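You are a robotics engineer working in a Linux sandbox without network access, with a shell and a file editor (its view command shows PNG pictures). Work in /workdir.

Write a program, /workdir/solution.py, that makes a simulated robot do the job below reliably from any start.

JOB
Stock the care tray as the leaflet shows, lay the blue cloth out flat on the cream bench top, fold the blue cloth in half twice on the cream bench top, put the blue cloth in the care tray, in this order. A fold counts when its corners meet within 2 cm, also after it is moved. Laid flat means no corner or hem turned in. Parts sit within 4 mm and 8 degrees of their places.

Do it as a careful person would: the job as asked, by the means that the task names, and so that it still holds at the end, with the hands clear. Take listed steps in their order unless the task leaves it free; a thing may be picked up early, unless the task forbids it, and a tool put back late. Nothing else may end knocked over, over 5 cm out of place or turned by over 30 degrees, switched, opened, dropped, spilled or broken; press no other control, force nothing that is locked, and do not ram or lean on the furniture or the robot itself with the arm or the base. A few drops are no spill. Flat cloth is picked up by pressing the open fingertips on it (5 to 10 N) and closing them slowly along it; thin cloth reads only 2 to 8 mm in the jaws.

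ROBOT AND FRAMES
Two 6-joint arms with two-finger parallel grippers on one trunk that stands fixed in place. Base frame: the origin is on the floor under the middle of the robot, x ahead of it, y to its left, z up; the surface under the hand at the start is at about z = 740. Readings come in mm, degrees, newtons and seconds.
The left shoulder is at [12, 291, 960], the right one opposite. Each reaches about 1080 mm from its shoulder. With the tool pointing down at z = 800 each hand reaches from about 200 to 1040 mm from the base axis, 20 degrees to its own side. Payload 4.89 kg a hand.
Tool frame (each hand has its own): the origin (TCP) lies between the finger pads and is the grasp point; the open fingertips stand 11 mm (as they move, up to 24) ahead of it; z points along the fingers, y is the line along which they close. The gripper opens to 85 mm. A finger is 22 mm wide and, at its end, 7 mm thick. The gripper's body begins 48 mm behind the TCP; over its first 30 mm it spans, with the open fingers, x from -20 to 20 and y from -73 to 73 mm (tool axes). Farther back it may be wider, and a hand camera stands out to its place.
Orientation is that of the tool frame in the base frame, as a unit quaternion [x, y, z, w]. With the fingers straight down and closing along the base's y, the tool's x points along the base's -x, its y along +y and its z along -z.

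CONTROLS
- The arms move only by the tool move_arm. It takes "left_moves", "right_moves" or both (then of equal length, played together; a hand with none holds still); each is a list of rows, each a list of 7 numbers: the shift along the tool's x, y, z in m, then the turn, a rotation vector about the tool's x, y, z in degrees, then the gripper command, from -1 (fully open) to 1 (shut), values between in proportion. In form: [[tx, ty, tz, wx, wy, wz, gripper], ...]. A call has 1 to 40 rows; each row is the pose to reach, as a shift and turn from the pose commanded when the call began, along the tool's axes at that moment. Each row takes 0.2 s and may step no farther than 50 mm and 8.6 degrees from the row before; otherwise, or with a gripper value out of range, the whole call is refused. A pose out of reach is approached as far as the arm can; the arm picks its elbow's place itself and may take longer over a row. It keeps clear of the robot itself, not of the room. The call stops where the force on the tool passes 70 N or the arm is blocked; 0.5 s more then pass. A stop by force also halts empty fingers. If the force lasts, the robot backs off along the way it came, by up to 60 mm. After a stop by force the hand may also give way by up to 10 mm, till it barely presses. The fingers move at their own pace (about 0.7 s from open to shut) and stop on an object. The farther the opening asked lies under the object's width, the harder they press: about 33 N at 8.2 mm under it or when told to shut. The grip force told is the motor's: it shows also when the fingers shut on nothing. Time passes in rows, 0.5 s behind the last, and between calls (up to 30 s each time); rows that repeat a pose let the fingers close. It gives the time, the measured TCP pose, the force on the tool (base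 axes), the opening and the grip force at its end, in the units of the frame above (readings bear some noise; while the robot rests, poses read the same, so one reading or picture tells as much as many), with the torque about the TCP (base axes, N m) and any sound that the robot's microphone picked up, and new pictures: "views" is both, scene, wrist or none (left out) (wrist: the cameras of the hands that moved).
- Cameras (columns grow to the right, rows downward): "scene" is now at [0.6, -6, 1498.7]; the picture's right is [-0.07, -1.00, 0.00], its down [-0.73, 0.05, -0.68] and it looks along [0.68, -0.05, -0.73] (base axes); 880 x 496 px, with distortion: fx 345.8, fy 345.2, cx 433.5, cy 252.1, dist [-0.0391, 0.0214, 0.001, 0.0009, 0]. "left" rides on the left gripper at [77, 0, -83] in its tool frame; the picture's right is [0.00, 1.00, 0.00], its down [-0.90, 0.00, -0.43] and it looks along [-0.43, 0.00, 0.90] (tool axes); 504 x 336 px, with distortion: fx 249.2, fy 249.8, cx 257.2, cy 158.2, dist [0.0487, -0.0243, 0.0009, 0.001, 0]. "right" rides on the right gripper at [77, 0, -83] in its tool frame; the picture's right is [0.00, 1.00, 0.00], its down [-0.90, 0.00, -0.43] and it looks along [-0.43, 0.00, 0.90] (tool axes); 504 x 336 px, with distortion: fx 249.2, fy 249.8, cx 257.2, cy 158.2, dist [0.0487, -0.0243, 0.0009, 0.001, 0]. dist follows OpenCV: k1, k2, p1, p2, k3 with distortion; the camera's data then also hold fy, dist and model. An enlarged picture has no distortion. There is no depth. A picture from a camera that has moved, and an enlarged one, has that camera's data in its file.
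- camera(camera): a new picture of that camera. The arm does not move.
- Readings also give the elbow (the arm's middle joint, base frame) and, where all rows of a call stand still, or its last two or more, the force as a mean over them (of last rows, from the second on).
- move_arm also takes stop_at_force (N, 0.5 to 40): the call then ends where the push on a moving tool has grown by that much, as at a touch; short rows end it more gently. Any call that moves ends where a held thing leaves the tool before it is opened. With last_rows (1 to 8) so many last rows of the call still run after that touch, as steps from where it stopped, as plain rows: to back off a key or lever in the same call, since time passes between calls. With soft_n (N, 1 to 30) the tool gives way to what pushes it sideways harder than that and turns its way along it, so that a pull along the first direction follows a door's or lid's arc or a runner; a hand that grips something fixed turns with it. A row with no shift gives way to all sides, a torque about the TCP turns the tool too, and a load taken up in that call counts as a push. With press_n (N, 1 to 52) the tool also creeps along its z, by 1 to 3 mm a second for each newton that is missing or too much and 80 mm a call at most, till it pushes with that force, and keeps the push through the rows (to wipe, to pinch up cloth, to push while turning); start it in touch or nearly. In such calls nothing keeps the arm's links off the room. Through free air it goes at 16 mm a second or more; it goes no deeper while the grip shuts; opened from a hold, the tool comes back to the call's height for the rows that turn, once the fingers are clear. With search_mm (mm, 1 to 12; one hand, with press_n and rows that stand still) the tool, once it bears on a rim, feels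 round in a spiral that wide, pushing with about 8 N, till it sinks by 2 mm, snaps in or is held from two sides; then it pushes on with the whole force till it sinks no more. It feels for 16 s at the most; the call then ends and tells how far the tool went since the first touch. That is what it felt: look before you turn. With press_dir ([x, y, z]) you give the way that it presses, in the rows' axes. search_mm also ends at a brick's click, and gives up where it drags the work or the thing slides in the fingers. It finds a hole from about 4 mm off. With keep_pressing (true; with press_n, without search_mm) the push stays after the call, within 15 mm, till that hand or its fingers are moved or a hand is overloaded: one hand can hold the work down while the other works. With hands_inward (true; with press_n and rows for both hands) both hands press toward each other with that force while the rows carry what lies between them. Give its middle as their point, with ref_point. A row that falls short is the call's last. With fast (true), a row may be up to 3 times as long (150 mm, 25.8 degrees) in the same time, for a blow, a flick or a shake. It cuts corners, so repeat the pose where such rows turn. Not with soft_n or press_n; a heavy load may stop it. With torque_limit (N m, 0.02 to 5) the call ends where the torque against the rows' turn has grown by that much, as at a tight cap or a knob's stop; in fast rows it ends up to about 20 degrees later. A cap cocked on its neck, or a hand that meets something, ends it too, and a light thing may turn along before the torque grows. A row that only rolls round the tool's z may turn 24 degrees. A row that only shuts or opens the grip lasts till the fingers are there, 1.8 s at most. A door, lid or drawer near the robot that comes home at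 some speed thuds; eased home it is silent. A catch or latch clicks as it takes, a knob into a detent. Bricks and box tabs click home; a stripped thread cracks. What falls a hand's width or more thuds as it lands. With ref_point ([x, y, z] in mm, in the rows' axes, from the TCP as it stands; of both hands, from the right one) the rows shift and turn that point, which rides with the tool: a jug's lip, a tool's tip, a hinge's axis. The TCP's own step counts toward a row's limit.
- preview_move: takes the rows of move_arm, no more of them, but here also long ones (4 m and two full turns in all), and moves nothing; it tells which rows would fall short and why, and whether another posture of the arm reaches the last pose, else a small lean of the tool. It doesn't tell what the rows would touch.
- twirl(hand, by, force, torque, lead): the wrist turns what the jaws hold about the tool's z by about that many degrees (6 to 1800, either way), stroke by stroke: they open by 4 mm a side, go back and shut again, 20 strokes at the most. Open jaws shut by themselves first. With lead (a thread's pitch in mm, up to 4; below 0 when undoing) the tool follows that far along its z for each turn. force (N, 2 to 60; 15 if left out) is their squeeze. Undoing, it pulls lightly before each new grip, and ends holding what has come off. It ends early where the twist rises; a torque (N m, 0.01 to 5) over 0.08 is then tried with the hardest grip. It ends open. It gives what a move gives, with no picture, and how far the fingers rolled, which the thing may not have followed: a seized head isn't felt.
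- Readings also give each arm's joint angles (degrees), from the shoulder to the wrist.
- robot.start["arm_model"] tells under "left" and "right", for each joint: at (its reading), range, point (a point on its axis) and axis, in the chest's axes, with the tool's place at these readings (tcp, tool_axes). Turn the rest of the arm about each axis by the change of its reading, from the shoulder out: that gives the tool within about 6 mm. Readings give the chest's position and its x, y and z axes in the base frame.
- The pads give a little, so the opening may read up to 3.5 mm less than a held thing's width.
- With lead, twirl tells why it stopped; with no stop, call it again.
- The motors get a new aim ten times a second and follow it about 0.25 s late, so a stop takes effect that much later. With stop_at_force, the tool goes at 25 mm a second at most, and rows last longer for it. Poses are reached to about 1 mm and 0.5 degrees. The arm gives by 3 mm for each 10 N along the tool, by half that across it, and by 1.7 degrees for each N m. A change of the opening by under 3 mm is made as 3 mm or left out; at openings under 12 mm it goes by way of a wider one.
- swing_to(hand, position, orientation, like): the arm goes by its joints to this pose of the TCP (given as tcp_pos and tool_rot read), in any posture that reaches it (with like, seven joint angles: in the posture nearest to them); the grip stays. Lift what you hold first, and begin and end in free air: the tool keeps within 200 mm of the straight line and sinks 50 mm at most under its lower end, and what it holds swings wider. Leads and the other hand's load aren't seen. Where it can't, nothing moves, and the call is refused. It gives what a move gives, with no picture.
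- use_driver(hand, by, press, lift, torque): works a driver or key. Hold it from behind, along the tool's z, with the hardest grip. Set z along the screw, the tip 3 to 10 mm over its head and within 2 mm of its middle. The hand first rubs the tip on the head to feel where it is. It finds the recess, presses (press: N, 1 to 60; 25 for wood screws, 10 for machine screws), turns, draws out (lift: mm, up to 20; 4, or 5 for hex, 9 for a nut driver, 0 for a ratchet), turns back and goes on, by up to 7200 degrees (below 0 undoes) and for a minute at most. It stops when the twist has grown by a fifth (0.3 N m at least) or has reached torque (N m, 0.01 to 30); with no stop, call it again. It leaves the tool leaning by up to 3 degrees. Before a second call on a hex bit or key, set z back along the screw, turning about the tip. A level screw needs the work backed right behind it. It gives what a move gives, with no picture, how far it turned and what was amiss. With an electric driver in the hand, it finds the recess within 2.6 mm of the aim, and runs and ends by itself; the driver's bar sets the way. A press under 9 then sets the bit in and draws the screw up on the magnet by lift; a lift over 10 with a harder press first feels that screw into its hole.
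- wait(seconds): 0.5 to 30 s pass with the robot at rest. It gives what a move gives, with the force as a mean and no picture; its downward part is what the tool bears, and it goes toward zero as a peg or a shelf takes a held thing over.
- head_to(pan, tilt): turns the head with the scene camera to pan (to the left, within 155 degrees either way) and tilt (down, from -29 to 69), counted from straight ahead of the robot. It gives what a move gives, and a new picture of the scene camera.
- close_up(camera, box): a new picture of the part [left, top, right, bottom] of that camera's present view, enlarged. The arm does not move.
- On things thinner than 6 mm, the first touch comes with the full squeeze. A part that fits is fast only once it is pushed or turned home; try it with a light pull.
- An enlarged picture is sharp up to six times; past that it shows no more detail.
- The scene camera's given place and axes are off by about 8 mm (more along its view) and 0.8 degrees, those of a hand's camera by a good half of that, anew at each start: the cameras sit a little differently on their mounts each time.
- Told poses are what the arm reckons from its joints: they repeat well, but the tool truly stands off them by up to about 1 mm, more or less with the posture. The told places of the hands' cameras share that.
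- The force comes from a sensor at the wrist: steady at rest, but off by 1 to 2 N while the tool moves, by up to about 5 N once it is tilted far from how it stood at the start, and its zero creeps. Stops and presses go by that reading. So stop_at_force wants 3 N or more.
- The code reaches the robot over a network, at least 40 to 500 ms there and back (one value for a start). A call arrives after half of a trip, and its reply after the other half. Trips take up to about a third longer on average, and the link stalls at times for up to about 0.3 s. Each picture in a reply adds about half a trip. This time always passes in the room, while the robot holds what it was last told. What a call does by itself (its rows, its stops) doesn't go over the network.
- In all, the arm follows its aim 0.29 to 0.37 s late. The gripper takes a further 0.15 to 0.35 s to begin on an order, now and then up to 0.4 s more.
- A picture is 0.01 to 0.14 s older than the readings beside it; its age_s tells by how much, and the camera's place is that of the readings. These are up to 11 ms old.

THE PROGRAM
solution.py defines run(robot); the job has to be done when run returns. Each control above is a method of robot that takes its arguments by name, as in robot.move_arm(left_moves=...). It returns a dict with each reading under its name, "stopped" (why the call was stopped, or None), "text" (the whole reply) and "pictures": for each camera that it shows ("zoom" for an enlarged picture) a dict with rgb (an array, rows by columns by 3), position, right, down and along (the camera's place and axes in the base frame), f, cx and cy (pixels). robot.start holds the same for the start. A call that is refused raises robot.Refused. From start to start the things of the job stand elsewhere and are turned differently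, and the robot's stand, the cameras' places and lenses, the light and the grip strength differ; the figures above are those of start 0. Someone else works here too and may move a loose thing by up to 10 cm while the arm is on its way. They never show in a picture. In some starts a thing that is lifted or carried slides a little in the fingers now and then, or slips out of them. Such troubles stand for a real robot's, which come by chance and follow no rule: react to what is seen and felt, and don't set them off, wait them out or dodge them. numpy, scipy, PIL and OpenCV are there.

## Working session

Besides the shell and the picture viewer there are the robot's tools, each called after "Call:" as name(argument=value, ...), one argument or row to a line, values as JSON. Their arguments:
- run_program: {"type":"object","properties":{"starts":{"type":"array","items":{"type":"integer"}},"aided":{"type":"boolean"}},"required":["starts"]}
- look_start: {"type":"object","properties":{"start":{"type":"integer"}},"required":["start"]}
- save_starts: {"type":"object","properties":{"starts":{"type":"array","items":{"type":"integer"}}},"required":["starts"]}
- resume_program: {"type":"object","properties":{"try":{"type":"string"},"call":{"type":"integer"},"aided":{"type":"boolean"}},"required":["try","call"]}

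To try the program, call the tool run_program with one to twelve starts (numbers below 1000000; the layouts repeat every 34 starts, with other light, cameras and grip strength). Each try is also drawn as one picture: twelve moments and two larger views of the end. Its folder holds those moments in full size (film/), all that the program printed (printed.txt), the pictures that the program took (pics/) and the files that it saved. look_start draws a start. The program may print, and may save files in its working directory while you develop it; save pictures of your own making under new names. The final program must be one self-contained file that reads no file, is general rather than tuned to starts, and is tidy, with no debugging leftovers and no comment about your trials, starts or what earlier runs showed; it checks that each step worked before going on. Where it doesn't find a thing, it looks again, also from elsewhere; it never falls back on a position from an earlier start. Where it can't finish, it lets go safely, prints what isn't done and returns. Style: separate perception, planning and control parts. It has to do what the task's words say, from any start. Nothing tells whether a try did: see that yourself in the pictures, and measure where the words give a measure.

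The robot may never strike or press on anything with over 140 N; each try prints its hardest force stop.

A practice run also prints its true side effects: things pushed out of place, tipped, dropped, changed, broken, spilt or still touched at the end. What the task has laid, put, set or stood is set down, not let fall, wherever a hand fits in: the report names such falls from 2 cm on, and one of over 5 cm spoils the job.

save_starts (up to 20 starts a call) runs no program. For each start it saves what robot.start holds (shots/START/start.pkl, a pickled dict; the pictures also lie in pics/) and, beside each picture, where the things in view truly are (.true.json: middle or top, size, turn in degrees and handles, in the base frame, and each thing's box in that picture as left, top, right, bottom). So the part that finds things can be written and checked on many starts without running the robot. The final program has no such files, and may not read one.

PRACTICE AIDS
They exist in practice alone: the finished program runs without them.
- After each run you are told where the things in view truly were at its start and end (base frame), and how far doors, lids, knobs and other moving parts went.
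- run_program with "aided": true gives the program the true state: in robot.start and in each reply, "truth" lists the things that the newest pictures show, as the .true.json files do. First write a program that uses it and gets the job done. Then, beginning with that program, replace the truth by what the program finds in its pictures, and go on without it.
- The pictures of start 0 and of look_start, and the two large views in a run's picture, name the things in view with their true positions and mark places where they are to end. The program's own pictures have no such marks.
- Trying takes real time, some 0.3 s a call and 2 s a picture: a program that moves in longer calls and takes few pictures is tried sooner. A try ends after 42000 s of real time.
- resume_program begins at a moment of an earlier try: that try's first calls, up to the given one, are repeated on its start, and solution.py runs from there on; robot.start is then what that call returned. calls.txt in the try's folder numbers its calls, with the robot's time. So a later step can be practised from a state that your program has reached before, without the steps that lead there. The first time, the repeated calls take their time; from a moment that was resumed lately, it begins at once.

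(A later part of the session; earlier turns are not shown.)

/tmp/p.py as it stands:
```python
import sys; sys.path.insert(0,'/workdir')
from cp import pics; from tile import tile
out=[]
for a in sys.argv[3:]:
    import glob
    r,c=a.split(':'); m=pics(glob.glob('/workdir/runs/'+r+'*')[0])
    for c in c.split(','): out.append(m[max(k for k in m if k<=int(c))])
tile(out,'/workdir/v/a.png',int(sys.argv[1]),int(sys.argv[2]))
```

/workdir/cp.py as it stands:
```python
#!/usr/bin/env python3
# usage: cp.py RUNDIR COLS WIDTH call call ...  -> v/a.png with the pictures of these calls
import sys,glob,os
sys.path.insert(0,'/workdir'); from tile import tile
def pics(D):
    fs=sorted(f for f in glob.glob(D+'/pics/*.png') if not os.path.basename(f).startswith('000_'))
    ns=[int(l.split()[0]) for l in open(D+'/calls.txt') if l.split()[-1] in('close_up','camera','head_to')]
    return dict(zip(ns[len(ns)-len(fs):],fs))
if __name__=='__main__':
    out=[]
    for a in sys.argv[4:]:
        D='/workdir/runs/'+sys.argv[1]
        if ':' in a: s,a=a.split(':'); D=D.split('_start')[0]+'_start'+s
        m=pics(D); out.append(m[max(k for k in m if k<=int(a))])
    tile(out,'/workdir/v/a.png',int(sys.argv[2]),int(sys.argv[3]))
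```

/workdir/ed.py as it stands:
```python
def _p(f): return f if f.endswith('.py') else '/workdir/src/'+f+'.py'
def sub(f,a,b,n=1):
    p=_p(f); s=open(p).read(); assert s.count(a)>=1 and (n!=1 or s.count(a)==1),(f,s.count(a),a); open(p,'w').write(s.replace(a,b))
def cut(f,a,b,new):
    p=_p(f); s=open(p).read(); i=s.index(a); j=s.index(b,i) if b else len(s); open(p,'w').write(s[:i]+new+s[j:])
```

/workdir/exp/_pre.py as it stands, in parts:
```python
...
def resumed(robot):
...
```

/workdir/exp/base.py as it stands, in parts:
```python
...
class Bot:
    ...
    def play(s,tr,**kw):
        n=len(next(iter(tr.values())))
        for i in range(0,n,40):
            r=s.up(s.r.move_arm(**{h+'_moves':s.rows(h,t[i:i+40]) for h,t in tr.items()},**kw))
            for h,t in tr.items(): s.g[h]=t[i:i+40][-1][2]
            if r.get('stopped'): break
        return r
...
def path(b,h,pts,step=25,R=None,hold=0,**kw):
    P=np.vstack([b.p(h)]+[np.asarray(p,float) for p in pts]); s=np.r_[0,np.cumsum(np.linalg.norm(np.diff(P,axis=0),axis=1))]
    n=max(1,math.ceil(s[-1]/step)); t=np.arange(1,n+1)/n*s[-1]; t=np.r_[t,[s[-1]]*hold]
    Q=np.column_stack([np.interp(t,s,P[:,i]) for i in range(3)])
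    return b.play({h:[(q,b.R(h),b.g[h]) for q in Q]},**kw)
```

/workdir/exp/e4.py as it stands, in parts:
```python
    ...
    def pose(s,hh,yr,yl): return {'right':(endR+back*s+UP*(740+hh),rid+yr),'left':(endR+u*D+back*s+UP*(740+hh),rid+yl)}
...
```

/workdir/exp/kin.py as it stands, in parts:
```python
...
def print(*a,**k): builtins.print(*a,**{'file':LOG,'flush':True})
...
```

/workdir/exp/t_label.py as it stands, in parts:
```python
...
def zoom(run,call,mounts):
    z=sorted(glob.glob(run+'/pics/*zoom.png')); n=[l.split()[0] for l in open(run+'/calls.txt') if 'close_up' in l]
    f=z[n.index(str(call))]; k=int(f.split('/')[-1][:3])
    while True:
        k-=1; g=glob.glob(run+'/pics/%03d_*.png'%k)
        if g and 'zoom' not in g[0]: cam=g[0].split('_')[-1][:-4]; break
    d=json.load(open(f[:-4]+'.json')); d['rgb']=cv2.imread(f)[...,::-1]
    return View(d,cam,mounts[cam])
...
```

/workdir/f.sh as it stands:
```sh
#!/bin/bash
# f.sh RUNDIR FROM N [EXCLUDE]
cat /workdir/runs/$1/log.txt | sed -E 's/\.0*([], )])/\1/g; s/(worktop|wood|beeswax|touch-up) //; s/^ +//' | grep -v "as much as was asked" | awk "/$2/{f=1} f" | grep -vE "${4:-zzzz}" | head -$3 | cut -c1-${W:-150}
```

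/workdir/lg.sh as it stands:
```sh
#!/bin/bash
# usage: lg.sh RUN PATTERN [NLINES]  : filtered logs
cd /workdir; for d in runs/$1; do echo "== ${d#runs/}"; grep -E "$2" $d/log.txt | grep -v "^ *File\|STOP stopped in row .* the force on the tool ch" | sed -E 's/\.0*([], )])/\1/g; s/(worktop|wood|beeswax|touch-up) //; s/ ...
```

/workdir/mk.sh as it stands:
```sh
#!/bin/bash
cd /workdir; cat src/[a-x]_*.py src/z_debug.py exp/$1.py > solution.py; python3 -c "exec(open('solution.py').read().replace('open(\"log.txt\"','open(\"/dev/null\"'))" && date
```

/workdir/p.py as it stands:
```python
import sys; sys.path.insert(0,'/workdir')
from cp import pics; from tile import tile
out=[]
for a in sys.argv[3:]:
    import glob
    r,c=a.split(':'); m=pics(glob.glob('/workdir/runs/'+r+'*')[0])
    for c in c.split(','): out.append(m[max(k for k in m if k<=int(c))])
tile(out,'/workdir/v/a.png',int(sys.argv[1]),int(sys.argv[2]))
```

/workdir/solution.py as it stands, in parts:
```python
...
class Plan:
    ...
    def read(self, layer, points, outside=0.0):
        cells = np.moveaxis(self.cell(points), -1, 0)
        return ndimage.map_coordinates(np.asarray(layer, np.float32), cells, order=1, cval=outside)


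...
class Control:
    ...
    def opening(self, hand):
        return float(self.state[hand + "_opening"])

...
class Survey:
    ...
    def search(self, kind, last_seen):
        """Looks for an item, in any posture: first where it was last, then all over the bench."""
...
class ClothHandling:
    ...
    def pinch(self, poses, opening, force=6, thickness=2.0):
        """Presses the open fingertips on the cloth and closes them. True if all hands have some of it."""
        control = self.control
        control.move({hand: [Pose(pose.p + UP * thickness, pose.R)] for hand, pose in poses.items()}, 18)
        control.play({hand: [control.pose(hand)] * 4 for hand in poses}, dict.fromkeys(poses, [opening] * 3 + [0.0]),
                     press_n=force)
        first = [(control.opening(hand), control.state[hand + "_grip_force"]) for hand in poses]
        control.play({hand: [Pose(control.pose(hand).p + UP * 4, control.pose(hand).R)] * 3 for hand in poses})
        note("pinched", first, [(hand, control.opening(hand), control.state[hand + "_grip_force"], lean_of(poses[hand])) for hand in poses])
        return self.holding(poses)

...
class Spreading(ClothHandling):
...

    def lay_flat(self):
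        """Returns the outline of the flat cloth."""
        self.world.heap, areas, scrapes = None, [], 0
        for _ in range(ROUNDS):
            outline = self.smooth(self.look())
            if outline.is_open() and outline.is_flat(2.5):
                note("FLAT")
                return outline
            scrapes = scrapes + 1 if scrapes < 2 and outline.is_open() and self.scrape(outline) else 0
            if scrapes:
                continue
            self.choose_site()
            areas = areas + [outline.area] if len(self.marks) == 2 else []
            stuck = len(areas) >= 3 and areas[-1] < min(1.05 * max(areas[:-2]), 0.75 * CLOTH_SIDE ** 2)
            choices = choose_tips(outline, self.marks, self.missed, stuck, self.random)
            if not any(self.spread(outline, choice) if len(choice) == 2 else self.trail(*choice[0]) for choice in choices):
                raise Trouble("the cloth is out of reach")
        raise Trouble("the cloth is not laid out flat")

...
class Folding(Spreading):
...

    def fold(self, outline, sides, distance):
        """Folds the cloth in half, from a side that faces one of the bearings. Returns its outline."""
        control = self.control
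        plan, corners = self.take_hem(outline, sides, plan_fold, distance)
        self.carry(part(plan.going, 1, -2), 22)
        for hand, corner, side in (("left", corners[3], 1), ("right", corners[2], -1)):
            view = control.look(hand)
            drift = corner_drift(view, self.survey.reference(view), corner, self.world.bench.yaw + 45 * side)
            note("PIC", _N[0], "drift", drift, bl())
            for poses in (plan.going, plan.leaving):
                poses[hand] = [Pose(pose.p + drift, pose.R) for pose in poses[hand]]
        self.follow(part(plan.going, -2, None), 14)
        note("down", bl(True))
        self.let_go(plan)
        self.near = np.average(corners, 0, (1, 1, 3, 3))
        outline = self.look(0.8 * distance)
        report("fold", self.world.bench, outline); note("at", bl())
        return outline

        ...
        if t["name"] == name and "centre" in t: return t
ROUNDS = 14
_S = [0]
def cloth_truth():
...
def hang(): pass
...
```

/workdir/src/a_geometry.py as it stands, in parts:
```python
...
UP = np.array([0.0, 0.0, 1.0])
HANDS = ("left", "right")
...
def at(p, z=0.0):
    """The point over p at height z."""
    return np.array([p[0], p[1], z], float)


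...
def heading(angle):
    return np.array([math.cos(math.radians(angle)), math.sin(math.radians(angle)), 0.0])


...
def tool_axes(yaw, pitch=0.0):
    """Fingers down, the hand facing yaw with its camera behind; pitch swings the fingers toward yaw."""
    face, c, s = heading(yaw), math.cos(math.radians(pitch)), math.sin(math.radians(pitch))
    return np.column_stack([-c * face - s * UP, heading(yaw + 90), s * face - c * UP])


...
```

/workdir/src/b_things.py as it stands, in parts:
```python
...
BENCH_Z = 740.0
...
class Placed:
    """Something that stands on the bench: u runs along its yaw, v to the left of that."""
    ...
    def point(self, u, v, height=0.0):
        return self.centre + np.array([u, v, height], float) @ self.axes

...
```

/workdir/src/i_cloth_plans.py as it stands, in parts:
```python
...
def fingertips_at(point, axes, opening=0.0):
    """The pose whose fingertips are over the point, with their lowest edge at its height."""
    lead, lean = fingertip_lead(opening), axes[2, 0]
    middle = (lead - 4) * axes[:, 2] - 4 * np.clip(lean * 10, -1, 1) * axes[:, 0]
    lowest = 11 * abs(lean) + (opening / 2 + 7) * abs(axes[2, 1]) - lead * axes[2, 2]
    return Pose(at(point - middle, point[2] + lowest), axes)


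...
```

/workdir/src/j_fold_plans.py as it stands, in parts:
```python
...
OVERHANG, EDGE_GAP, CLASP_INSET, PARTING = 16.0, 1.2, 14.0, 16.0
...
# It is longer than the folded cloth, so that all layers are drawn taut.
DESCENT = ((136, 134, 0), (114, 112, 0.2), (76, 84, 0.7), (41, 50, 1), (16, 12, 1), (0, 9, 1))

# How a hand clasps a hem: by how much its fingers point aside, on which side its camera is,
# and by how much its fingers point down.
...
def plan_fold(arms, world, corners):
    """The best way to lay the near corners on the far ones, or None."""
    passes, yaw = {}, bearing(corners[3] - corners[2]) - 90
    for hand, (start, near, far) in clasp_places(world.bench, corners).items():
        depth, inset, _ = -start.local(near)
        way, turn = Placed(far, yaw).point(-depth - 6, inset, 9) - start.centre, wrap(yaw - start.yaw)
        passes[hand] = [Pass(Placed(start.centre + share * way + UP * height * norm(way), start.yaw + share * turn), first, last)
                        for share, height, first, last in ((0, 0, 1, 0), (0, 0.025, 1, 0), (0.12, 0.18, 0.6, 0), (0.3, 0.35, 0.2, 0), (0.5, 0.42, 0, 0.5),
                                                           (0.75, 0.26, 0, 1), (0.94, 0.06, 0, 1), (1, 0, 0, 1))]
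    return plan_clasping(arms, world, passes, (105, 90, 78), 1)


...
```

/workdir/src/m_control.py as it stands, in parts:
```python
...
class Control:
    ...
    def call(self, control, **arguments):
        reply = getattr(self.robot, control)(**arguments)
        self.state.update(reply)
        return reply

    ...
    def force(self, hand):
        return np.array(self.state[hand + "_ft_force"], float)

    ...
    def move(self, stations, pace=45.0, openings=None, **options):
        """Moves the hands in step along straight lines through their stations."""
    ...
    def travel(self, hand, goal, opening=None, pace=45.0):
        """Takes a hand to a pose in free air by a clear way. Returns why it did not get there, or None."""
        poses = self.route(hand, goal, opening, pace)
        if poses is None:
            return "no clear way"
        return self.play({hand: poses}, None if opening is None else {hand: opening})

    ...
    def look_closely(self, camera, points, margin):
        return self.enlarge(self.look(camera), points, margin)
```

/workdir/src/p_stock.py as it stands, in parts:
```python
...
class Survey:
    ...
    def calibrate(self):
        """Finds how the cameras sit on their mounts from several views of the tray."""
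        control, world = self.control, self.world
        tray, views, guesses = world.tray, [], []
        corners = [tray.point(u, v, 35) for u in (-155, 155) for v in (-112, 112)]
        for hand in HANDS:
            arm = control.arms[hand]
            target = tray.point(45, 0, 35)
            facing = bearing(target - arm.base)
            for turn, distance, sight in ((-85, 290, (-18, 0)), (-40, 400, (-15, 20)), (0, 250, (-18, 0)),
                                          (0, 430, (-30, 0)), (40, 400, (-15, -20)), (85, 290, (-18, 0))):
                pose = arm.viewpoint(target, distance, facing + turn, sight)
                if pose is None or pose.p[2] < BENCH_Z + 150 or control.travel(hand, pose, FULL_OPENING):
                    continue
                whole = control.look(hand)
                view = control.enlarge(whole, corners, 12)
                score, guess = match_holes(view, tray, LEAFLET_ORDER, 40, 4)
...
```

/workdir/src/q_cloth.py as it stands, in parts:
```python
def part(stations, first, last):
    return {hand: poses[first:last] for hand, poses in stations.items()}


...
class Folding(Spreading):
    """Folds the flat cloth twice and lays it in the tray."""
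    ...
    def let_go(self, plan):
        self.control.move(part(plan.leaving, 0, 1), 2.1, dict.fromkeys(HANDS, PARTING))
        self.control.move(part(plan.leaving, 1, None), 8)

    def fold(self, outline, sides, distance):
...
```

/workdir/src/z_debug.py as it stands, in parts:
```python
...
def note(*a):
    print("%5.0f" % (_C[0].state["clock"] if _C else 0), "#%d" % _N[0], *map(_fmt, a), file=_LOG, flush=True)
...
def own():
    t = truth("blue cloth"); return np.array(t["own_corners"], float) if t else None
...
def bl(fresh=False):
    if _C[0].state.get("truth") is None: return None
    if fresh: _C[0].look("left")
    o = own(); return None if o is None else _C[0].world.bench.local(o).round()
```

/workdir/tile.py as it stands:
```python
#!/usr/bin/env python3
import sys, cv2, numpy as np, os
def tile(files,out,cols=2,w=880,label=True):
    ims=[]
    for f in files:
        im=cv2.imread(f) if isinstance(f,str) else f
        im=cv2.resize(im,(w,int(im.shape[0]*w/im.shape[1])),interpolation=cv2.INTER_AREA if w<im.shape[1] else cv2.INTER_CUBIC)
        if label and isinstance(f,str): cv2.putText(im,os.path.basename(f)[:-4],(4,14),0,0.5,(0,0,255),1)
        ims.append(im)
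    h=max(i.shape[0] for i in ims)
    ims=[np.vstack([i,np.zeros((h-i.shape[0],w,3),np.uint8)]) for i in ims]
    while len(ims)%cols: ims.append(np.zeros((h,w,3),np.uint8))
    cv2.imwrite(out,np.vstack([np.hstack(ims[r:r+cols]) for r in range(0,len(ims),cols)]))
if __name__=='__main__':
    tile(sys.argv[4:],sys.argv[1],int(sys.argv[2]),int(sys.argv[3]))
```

```bash
cd /workdir && python3 p.py 3 530 059_start25:807 059_start16:431 059_start17:437 059_start25:851,896 059_start26:497; grep -n "def fingertips_at" -B1 -A48 src/i_cloth_plans.py;  grep -n "def plan_smoothing" -A32 src/i_cloth_plans.py
```

```text
13-
14:def fingertips_at(point, axes, opening=0.0):
15-    """The pose whose fingertips are over the point, with their lowest edge at its height."""
16-    lead, lean = fingertip_lead(opening), axes[2, 0]
17-    middle = (lead - 4) * axes[:, 2] - 4 * np.clip(lean * 10, -1, 1) * axes[:, 0]
18-    lowest = 11 * abs(lean) + (opening / 2 + 7) * abs(axes[2, 1]) - lead * axes[2, 2]
19-    return Pose(at(point - middle, point[2] + lowest), axes)
20-
21-
22-def pinch_pose(arm, world, point, yaw, opening=PINCH_OPENING, pitches=UPRIGHT):
23-    """Both fingertips level at the point, with the first of the pitches that the arm allows. None if none does."""
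24-    for pitch in pitches:
25-        pose = fingertips_at(point, tool_axes(yaw, pitch), opening)
26-        if (min(arm.slack(pose), arm.slack(Pose(pose.p + UP * 50, pose.R))) > 8
27-                and world.clearance(arm.spheres(pose, opening)) > 4):
28-            return pose
29-    return None
30-
31-
32-def air_pose(arm, point, axes, most=44):
33-    """The fingertips at the point, with these axes or leaning farther outward."""
34-    for lean in range(0, most + 1, 4):
35-        pose = fingertips_at(point, leaned(axes, bearing(point - arm.base), lean) if lean else axes)
36-        if arm.slack(pose) > 8:
37-            return pose
38-    return None
39-
40-
41-def lean_of(pose):
42-    return math.degrees(math.acos(min(1.0, -pose.R[2, 2])))
43-
44-
45-def things_margin(world, points):
46-    return np.minimum(world.tray.footprint_distance(points), world.distance(points + UP * 15))
47-
48-
49-def clear_way(arms, world, stations):
50-    """Whether the hands can go through their stations in step."""
51-    def clear(poses):
52-        spheres = [arms[hand].spheres(pose, 20.0) for hand, pose in zip(stations, poses)]
53-        return ((len(spheres) == 1 or gap_between(*spheres) > 8) and min(map(world.clearance, spheres)) > 3
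54-                and min(arms[hand].slack(pose) for hand, pose in zip(stations, poses)) > 1)
55-
56-    def between(hand):
57-        return (pose for leg in zip(stations[hand], stations[hand][1:]) for pose in arms[hand].between(*leg, 5)[:-1])
58-
59-    return (all(map(all, stations.values())) and all(map(clear, zip(*stations.values())))
60-            and all(map(clear, zip(*map(between, stations)))))
61-
62-
276:def plan_smoothing(arms, world, outline, side, pull):
277-    """Stations for two fingertips that draw the corners of one side out to a square and on by pull,
278-    and then skim out to their tips. Or None."""
279-    ears = [max(outline.bluntness(corner) - 2, 0) for corner in outline.corners()]
280-    corners = [corner + ear * unit(outline.whole_corner(corner) - corner) for corner, ear in zip(outline.corners(), ears)]
281-    goals = square_on(corners[(side + 2) % 4], corners[(side + 3) % 4])
282-    outward = bearing(goals[1] - goals[0]) - 90
283-    lines = []
284-    for i, goal, way in zip((side, (side + 1) % 4), goals, (-1, 1)):
285-        tip = goal + heading(outward) * pull + heading(outward + 90 * way)
286-        if free_margin(world, tip) < 6:
287-            return None
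288-        inward, depth = -heading(outward + 45 * way), max(25, 2 * ears[i] + 22)
289-        lines.append((corners[i] + inward * depth, tip + inward * depth, tip + inward * 6))
290-    options = []
291-    for order in (lines, lines[::-1]):
292-        for left, right in itertools.product(*(sliding_ways(arms[hand], world, line) for hand, line in zip(HANDS, order))):
293-            options.append((left[0] + right[0], {"left": left[1], "right": right[1]}))
294-    return next((stations for _, stations in sorted(options, key=lambda option: option[0])
295-                 if clear_way(arms, world, stations)), None)
296-
297-
298-def unsmoothed(corners, done):
299-    """For each corner, whether it belongs to none of the sides that face the bearings done."""
300-    return [all(abs(wrap(bearing(corner - corners.mean(0)) - each)) > 90 for each in done) for corner in corners]
301-
302-
303-def smoothing_order(corners, first, done):
304-    """The sides in the order in which to draw them. first: a place near the best one; done: bearings drawn so far."""
305-    def cost(side):
306-        a, b, c, d = rolled = np.roll(corners, -side, 0)
307-        slack = CLOTH_SIDE - min(apart(a, d), apart(b, c), 2 * apart(a, b) - CLOTH_SIDE)
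308-        repeats = sum(abs(wrap(bearing(b - a) - 90 - each)) < 40 for each in done)
```

View /workdir/v/a.png

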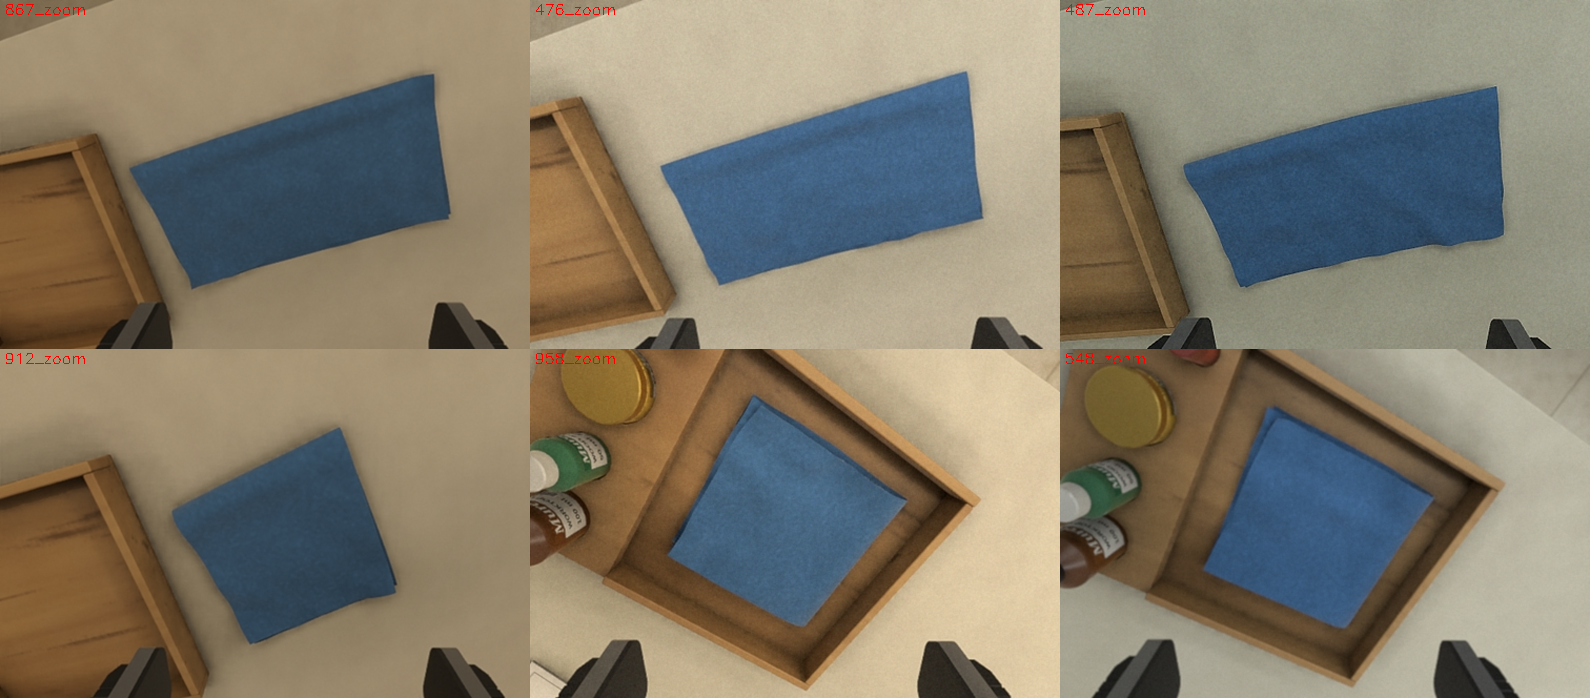

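```bash
cd /workdir && python3 - <<'E'
from ed import *
sub('j_fold_plans','''# How a hand clasps''','''# The way of the fingers once the hem is down: toward its edge, toward its corner, and up. They brush it out of
# their grip, come back over it, and stroke its corner flat.
LEAVING = ((PARTING / 2, 0, 0), (14, 0, 6), (27, 0, 9), (27, 0, 28), (-12, -4, 28), (-12, -4, 0), (10, 6, 0), (10, 6, 60))

# How a hand clasps''')
sub('j_fold_plans','''1), (0, 9, 1))

# The way of''','''1), (0, 9, 1))
# The way of''')
sub('j_fold_plans','''    for hand in HANDS:
        end = passes[hand][-1].frame
        leaving = [Placed(end.point(way * u, 0, height), end.yaw) for u, height in ((PARTING / 2, 0), (14, 6), (27, 9), (27, 60))]
''','''    for hand, side in zip(HANDS, (1, -1)):
        end = passes[hand][-1].frame
        leaving = [Placed(end.point(way * u, side * v, height), end.yaw) for u, v, height in LEAVING]
''')
sub('j_fold_plans','-depth - 6','-depth - 4')
sub('q_cloth','''        self.control.move(part(plan.leaving, 0, 1), 2.1, dict.fromkeys(HANDS, PARTING))
        self.control.move(part(plan.leaving, 1, None), 8)
''','''        """Lets the hem go and pats its corners flat."""
        control = self.control
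        control.move(part(plan.leaving, 0, 1), 2.1, dict.fromkeys(HANDS, PARTING))
        control.move(part(plan.leaving, 1, 4), 8)
        b = bl(True)
        control.move(part(plan.leaving, 4, -1), 8, dict.fromkeys(HANDS, 0.0))
        c = bl(True)
        control.play({hand: [control.pose(hand)] * 5 for hand in HANDS}, press_n=8)
        note("patted", [(control.pose(h).p - plan.leaving[h][-2].p, control.force(h)) for h in HANDS])
        control.move(part(plan.leaving, -1, None), 20)
        a = bl(True)
        if a is not None and b is not None and c is not None: note("PAT z", b[:, 2], c[:, 2], a[:, 2], "d", (a - b)[:, :2])
''')
E
./res.sh g1 059_start25 056_start13
```

```text
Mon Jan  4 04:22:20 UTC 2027
```

Call:
resume_program(
  try="059_start25",
  call=564,
  aided=true,
)

```text
start 25: the program ran to its end; ended at 1338 s after 282 calls; force stops 0; side effects: none; picture: runs/069_start25/film.png
truly, at the start (base frame, mm): care tray middle [720.0, -110.0, 760.0], turned -96.0 degrees; worktop oil bottle middle [812.0, -433.0, 793.0], turned 65.0 degrees; wood soap bottle middle [628.0, -344.0, 789.0], turned -40.0 degrees; beeswax jar middle [700.0, -380.0, 766.0], turned 13.0 degrees; touch-up stick middle [955.0, -417.0, 775.0], turned -41.0 degrees; touch-up pen middle [875.0, -9.0, 776.0], turned -100.0 degrees; blue cloth middle [812.0, 202.0, 759.0], its own corners [[804.0, 322.0, 743.0], [825.0, 218.0, 741.0], [907.0, 103.0, 741.0], [772.0, 250.0, 758.0]], 21% lying open; cream bench top top [930.0, 50.0, 740.0], turned -90.0 degrees; care tray top [725.0, -64.0, 746.0], turned -96.0 degrees
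truly, at the end (base frame, mm): care tray middle [720.0, -110.0, 760.0], turned -96.0 degrees; worktop oil bottle middle [788.0, -221.0, 799.0], turned -95.0 degrees; wood soap bottle middle [735.0, -217.0, 795.0], turned -92.0 degrees; beeswax jar middle [679.0, -211.0, 772.0], turned -97.0 degrees; touch-up stick middle [626.0, -180.0, 781.0], turned -60.0 degrees; touch-up pen middle [620.0, -231.0, 782.0], turned 138.0 degrees; blue cloth middle [719.0, -62.0, 749.0], its own corners [[640.0, -123.0, 748.0], [641.0, -124.0, 747.0], [644.0, -125.0, 753.0], [647.0, -128.0, 751.0]], 27% lying open; cream bench top top [930.0, 50.0, 740.0], turned -90.0 degrees; care tray top [725.0, -64.0, 746.0], turned -96.0 degrees
```

```bash
cd /workdir; W=170 ./lg.sh '069_*' 'FACT|FLAT|SCRAPE|PAT|patted|GAP (fold|stow)|BOTCH|SHORT|NOWAY|DONE|Error' | sed 's/ sil.*//'
```

```text
== 069_start25
829 #7 FACT 1.01 0.99 sides [270,275,289,290] skew 31.8 blunt [1,25,-0,2]
855 #23 FACT 1.01 0.98 sides [274,269,291,290] skew 30.9 blunt [2,29,-1,2]
880 #39 FACT 1.01 0.99 sides [271,273,291,291] skew 31.5 blunt [1,25,-1,2]
907 #55 FACT 1 0.98 sides [270,273,292,288] skew 32.3 blunt [2,24,-1,3]
933 #71 FACT 1 0.98 sides [267,291,287,276] skew -34 blunt [27,-1,3,2]
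933 #71 SCRAPE 26.6 (175.2 163.2 199.2 187.2) (True True)
962 #82 FACT 1 0.98 sides [269,286,289,272] skew -35.1 blunt [28,-1,3,1]
983 #93 FACT 0.83 0.84 sides [239,290,232,288] skew -2.34 blunt [9,1,4,6]
1005 #104 FACT 1.02 0.98 sides [288,286,289,291] skew -8.44 blunt [5,2,4,1]
1028 #117 FACT 1.02 0.99 sides [288,289,289,291] skew -9.80 blunt [5,1,4,-1]
1050 #130 FACT 1.03 1 sides [289,290,290,292] skew -7.64 blunt [4,1,5,1]
1050 #130 FLAT
1072 #141 FACT 1.02 0.98 sides [289,288,290,289] skew -9.89 blunt [3,1,5,1]
1094 #155 FACT 1.02 0.99 sides [287,290,291,285] skew -11.8 blunt [9,1,4,-0]
1129 #174 patted (([-2.9,2.5,-10.9] [2.1,-0.1,5.7]) ([0.5,0.1,-7.7] [-3.4,-0.6,10.2]))
1131 #176 PAT z [7,1,2,25] [7,1,2,24] [6,1,1,24] d [[-1,0],[-1,1],[1,0],[1,0]]
1138 #180 GAP fold ((6 [2,-2,5]) (26 [-10,6,23]))
1222 #224 patted (([-2.1,0,-8.1] [1.2,-0.1,1.6]) ([0.8,2.2,-7.7] [-2.9,-1.3,9.8]))
1224 #226 PAT z [1,1,12,5] [1,1,10,5] [1,1,8,5] d [[0,0],[0,1],[1,0],[0,0]]
1231 #230 GAP fold 9 [0,1,3,2] [[2,1,0],[5,7,4],[4,1,7]]
1326 #275 patted (([0.7,-0.6,-4.4] [0.6,-0.2,5.2]) ([0.8,1.6,-8.2] [-1.8,-0.6,10.9]))
1327 #277 PAT z [8,7,14,12] [8,7,14,12] [8,7,13,11] d [[-1,0],[0,0],[0,0],[0,0]]
1334 #281 GAP stow 9 [1,0,3,2] [[-1,1,1],[6,-4,4],[3,-1,6]]
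1334 #281 DONE
```

```bash
cd /workdir && W=200 ./f.sh 069_start25 "CLASP" 9; ls runs/069_start25/pics | grep png | wc -l; python3 - <<'E'
import sys; sys.path.insert(0,'.')
from cp import pics; from tile import tile
m=pics('runs/069_start25'); o=min(m)-1; print(o)
tile([m[k] for k in sorted(m) if 162<=k-o<=180][:9],'v/a.png',3,530)
E
```

```text
1094 #155 CLASP 21 [[-18,318],[-14,33],[273,25],[272,315]] true [[-19,320,-1],[277,317,1],[276,22,1],[-15,28,-10]]
1102 #159 agrees 0 211
1108 #161 scooped (10/46 -0/26)
1112 #163 clasped ((1.60 7.13) (1.60 2.09)) [[-16,315,22],[271,320,1],[274,24,1],[-19,31,14]]
1116 #165 PIC 165 drift [-3,3,0] [[196,312,93],[270,320,1],[274,25,1],[191,28,93]]
1116 #166 PIC 166 drift [-1.5,1.5,0] [[196,312,93],[270,320,1],[274,25,1],[190,28,93]]
1119 #168 down [[257,314,33],[273,319,1],[282,27,1],[253,28,31]]
1129 #174 patted (([-2.9,2.5,-10.9] [2.1,-0.1,5.7]) ([0.5,0.1,-7.7] [-3.4,-0.6,10.2]))
1131 #176 PAT z [7,1,2,25] [7,1,2,24] [6,1,1,24] d [[-1,0],[-1,1],[1,0],[1,0]]
113
563
```

View /workdir/v/a.png

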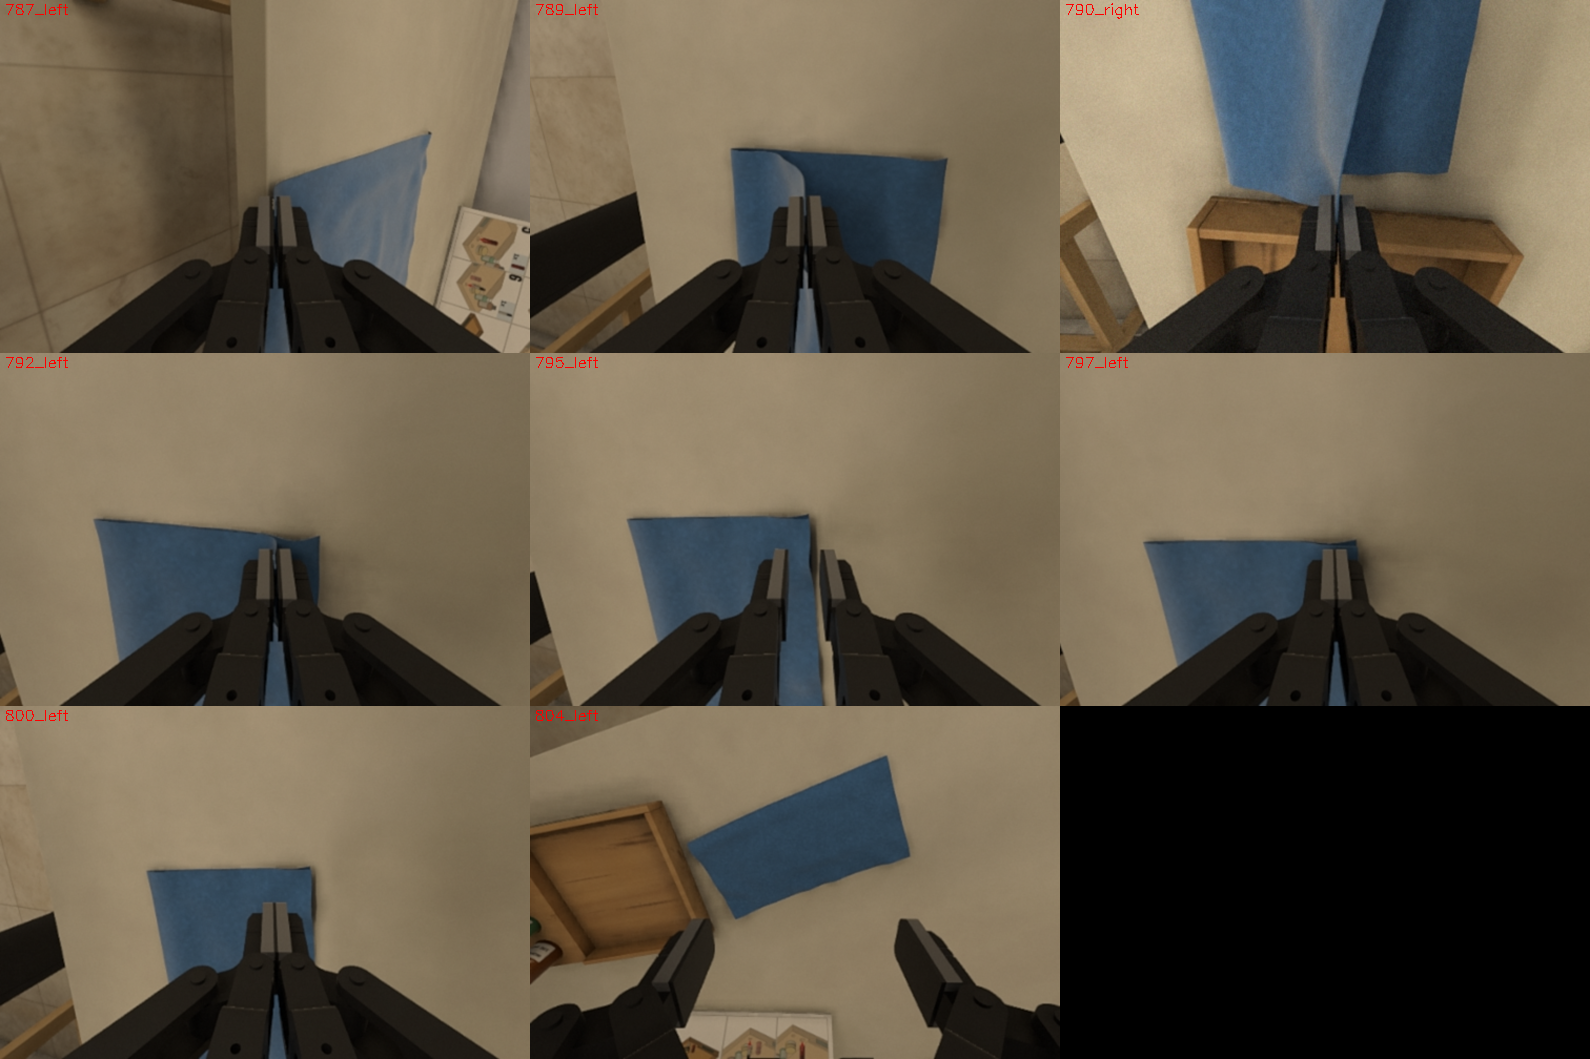

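```bash
cd /workdir && sed -n 736,741p runs/069_start25/calls.txt; cat > exp/pat1.py <<'E'
def run(robot):
    try:
        control, survey = resumed(robot); w = control.world; h = "right"; f = Folding(control, survey)
        C = own(); i = int(np.argmax(C[:, 2])); tip = at(C[i], BENCH_Z); out = heading(w.bench.yaw - 45)
        def pose(d, z): return fingertips_at(tip + out * d + UP * z, tool_axes(w.bench.yaw + 45))
        def state(tag):
            control.look_closely(h, tip, 45); note(tag, (own()[i] - tip) @ out, own()[i] - tip)
        control.travel(h, pose(0, 70), 0.0); state("start")
        for d, n, rows in ((0, 8, 5), (12, 8, 5), (6, 25, 15)):
            control.move({h: [pose(-25, 40), pose(-25, 6), pose(d, 6)]}, 8); state("stroked %d" % d)
            control.play({h: [control.pose(h)] * rows}, press_n=n); state(" pressed")
            control.move({h: [pose(0, 70)]}, 15); state(" lifted")
        control.call("wait", seconds=10); state("later")
    except Exception:
        note(traceback.format_exc())
E
./res.sh pat1 059_start25
```

```text
736 1127.0 s move_arm
737 1127.2 s camera
738 1129.0 s move_arm
739 1130.7 s move_arm
740 1130.8 s camera
741 1135.1 s move_arm
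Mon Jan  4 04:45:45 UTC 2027
```

Call:
resume_program(
  try="069_start25",
  call=740,
  aided=true,
)

```text
start 25: the program ran to its end; ended at 1184 s after 37 calls; force stops 0; side effects: none; picture: runs/070_start25/film.png
truly, at the start (base frame, mm): care tray middle [720.0, -110.0, 760.0], turned -96.0 degrees; worktop oil bottle middle [812.0, -433.0, 793.0], turned 65.0 degrees; wood soap bottle middle [628.0, -344.0, 789.0], turned -40.0 degrees; beeswax jar middle [700.0, -380.0, 766.0], turned 13.0 degrees; touch-up stick middle [955.0, -417.0, 775.0], turned -41.0 degrees; touch-up pen middle [875.0, -9.0, 776.0], turned -100.0 degrees; blue cloth middle [812.0, 202.0, 759.0], its own corners [[804.0, 322.0, 743.0], [825.0, 218.0, 741.0], [907.0, 103.0, 741.0], [772.0, 250.0, 758.0]], 21% lying open; cream bench top top [930.0, 50.0, 740.0], turned -90.0 degrees; care tray top [725.0, -64.0, 746.0], turned -96.0 degrees
truly, at the end (base frame, mm): care tray middle [720.0, -110.0, 760.0], turned -96.0 degrees; worktop oil bottle middle [788.0, -221.0, 799.0], turned -95.0 degrees; wood soap bottle middle [735.0, -217.0, 795.0], turned -92.0 degrees; blue cloth middle [745.0, 218.0, 742.0], its own corners [[801.0, 371.0, 746.0], [799.0, 373.0, 741.0], [833.0, 81.0, 741.0], [826.0, 84.0, 760.0]], 51% lying open; cream bench top top [930.0, 50.0, 740.0], turned -90.0 degrees; care tray top [725.0, -64.0, 746.0], turned -96.0 degrees; care kit leaflet middle [1131.0, -53.0, 873.0], turned -109.0 degrees
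```

```bash
cd /workdir; cat runs/070_start25/log.txt; python3 - <<'E'
import sys,glob; sys.path.insert(0,'.')
from tile import tile
tile(sorted(glob.glob('runs/070_start25/pics/*zoom.png'))[:10],'v/a.png',5,320)
E
```

```text
 1145 #7 start 0.00 [0.,0.,24.]
 1149 #10 stroked 0 8.49 [6.,-6.,6.]
 1151 #13  pressed 8.49 [6.,-6.,1.]
 1153 #16  lifted 2.83 [2.,-2.,21.]
 1158 #19 stroked 12 9.20 [6.,-7.,5.]
 1160 #22  pressed 9.20 [6.,-7.,0.]
 1162 #25  lifted 3.54 [2.,-3.,20.]
 1166 #28 stroked 6 9.20 [6.,-7.,4.]
 1170 #31  pressed 9.90 [7.,-7.,0.]
 1173 #34  lifted 4.24 [3.,-3.,20.]
 1184 #37 later 4.24 [3.,-3.,20.]
```

View /workdir/v/a.png

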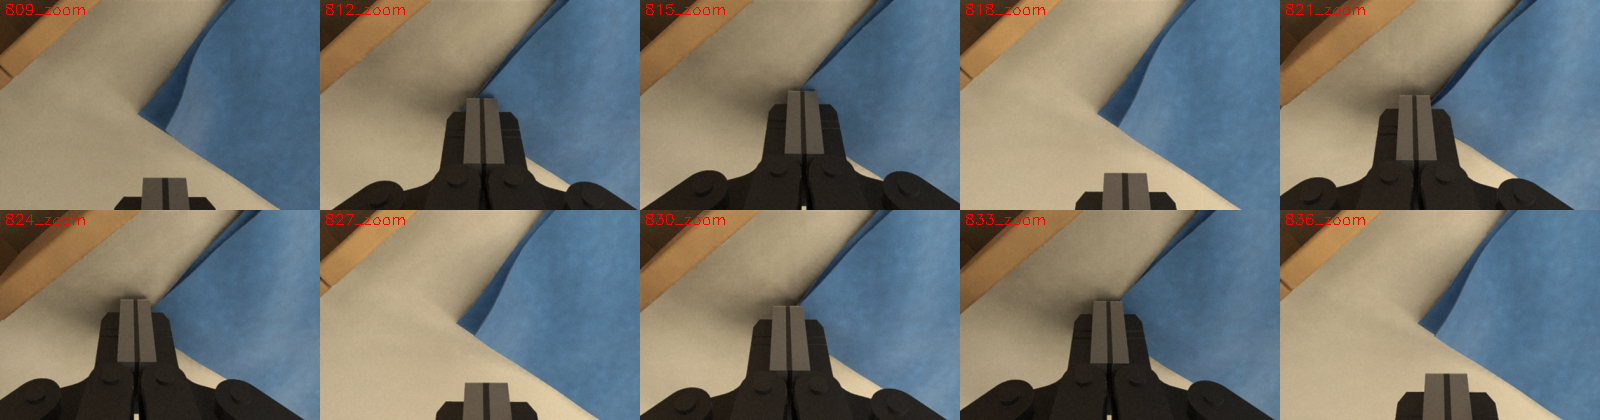

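```bash
cd /workdir && python3 - <<'E'
from ed import *
cut('j_fold_plans','# The way of the fingers once','\n# How a hand clasps','''# The way of the opened fingers that brush a hem out of their grip: toward its edge, and up.
LEAVING = ((PARTING / 2, 0), (14, 6), (27, 9), (27, 60))
''')
sub('j_fold_plans','''    for hand, side in zip(HANDS, (1, -1)):
        end = passes[hand][-1].frame
        leaving = [Placed(end.point(way * u, side * v, height), end.yaw) for u, v, height in LEAVING]
''','''    for hand in HANDS:
        end = passes[hand][-1].frame
        leaving = [Placed(end.point(way * u, 0, height), end.yaw) for u, height in LEAVING]
''')
sub('j_fold_plans','-depth - 4','-depth - 3')
cut('q_cloth','        """Lets the hem go and pats','\n    def fold(self','''        self.control.move(part(plan.leaving, 0, 1), 2.1, dict.fromkeys(HANDS, PARTING))
        self.control.move(part(plan.leaving, 1, None), 8)
''')
sub('q_cloth','''    def lay_flat(self):''','''    def lay_flat(self, rounds=20):''')
sub('q_cloth','range(ROUNDS)','range(rounds)')
sub('z_debug','ROUNDS = 14\n','')
sub('q_cloth','''        first = [(control.opening(hand), control.state[hand + "_grip_force"]) for hand in poses]\n''','')
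sub('q_cloth','note("pinched", first, ','note("pinched", ')
sub('q_cloth','        hang()\n','')
E
cat > final.py <<'E'
"""builds final/solution.py from src, without the debug lines, and checks names"""
import glob,re,ast,builtins,os,sys
s=''.join(open(f).read() for f in sorted(glob.glob('/workdir/src/[a-x]_*.py')))
pat=re.compile(r'(?<![\w.])(note|truth|show|hang|hung|report|bl|save_cal|own|drawn)\(')
keep=[]
for l in s.split('\n'):
    if pat.search(l):
        if not re.match(r' *(t = truth|t, known = truth|note\(|if .*: note\(|show\(|hung\(|report\(|save_cal\()',l): print('?? ',l)
    else: keep.append(l)
s='\n'.join(keep); os.makedirs('/workdir/final',exist_ok=True); open('/workdir/final/solution.py','w').write(s)
tree=ast.parse(s); G={}; exec(s,G)
loads=[n.id for n in ast.walk(tree) if isinstance(n,ast.Name) and isinstance(n.ctx,ast.Load)]
attrs=[n.attr for n in ast.walk(tree) if isinstance(n,ast.Attribute) and isinstance(n.ctx,ast.Load)]
print('unused globals',[g for g in G if g not in loads and not g.startswith('__') and g!='run'])
for c in [n for n in tree.body if isinstance(n,ast.ClassDef)]:
    u=[k for k in vars(G[c.name]) if not k.startswith('__') and k not in attrs]
    u+=[n.attr for n in ast.walk(c) if isinstance(n,ast.Attribute) and isinstance(n.ctx,ast.Store) and n.attr not in attrs]
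    if u: print('unused in',c.name,u)
for f in [n for n in tree.body if isinstance(n,ast.FunctionDef)]+[m for c in tree.body if isinstance(c,ast.ClassDef) for m in c.body if isinstance(m,ast.FunctionDef)]:
    st={n.id for n in ast.walk(f) if isinstance(n,ast.Name) and isinstance(n.ctx,ast.Store)}|{a.arg for a in ast.walk(f) if isinstance(a,ast.arg)}|{n.name for n in ast.walk(f) if isinstance(n,(ast.FunctionDef,ast.ExceptHandler)) and n is not f and n.name}
    ld={n.id for n in ast.walk(f) if isinstance(n,ast.Name) and isinstance(n.ctx,ast.Load)}
    a=ld-st-set(G)-set(dir(builtins)); b=st-ld-{'_','self','cls'}
    if a or b: print(f.name,'undefined',a,'unused',b)
L=s.split('\n'); print(len(L),'lines; over 130:',sum(len(l)>130 for l in L))
if 'use' in sys.argv: open('/workdir/solution.py','w').write(s)
E
python3 final.py use
```

```text
unused globals []
unused in Leaflet ['LENGTH']
pin_ways undefined set() unused {'world'}
hole undefined {'BLOCK_TOP'} unused set()
2948 lines; over 130: 19
```

```bash
cd /workdir && ls && wc -l solution.py && cat final.py && cat mk.sh && cat lg.sh
```

```text
cl.py
cp.py
ed.py
exp
f.sh
final
final.py
last.sh
lg.sh
mk.sh
mont.py
old
p.py
pics
res.sh
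runs
sh.py
shots
solution.py
sp.py
src
start0
tile.py
tp.sh
tr.sh
v
xx.sh
zc.py
2947 solution.py
"""builds final/solution.py from src, without the debug lines, and checks names"""
import glob,re,ast,builtins,os,sys
s=''.join(open(f).read() for f in sorted(glob.glob('/workdir/src/[a-x]_*.py')))
pat=re.compile(r'(?<![\w.])(note|truth|show|hang|hung|report|bl|save_cal|own|drawn)\(')
keep=[]
for l in s.split('\n'):
    if pat.search(l):
        if not re.match(r' *(t = truth|t, known = truth|note\(|if .*: note\(|show\(|hung\(|report\(|save_cal\()',l): print('?? ',l)
    else: keep.append(l)
s='\n'.join(keep); os.makedirs('/workdir/final',exist_ok=True); open('/workdir/final/solution.py','w').write(s)
tree=ast.parse(s); G={}; exec(s,G)
loads=[n.id for n in ast.walk(tree) if isinstance(n,ast.Name) and isinstance(n.ctx,ast.Load)]
attrs=[n.attr for n in ast.walk(tree) if isinstance(n,ast.Attribute) and isinstance(n.ctx,ast.Load)]
print('unused globals',[g for g in G if g not in loads and not g.startswith('__') and g!='run'])
for c in [n for n in tree.body if isinstance(n,ast.ClassDef)]:
    u=[k for k in vars(G[c.name]) if not k.startswith('__') and k not in attrs]
    u+=[n.attr for n in ast.walk(c) if isinstance(n,ast.Attribute) and isinstance(n.ctx,ast.Store) and n.attr not in attrs]
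    if u: print('unused in',c.name,u)
for f in [n for n in tree.body if isinstance(n,ast.FunctionDef)]+[m for c in tree.body if isinstance(c,ast.ClassDef) for m in c.body if isinstance(m,ast.FunctionDef)]:
    st={n.id for n in ast.walk(f) if isinstance(n,ast.Name) and isinstance(n.ctx,ast.Store)}|{a.arg for a in ast.walk(f) if isinstance(a,ast.arg)}|{n.name for n in ast.walk(f) if isinstance(n,(ast.FunctionDef,ast.ExceptHandler)) and n is not f and n.name}
    ld={n.id for n in ast.walk(f) if isinstance(n,ast.Name) and isinstance(n.ctx,ast.Load)}
    a=ld-st-set(G)-set(dir(builtins)); b=st-ld-{'_','self','cls'}
    if a or b: print(f.name,'undefined',a,'unused',b)
L=s.split('\n'); print(len(L),'lines; over 130:',sum(len(l)>130 for l in L))
if 'use' in sys.argv: open('/workdir/solution.py','w').write(s)
#!/bin/bash
cd /workdir; cat src/[a-x]_*.py src/z_debug.py exp/$1.py > solution.py; python3 -c "exec(open('solution.py').read().replace('open(\"log.txt\"','open(\"/dev/null\"'))" && date
#!/bin/bash
# usage: lg.sh RUN PATTERN [NLINES]  : filtered logs
cd /workdir; for d in runs/$1; do echo "== ${d#runs/}"; grep -E "$2" $d/log.txt | grep -v "^ *File\|STOP stopped in row .* the force on the tool ch" | sed -E 's/\.0*([], )])/\1/g; s/(worktop|wood|beeswax|touch-up) //; s/^ +//' | cut -c1-${W:-130} | tail -${3:-100}; done
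```

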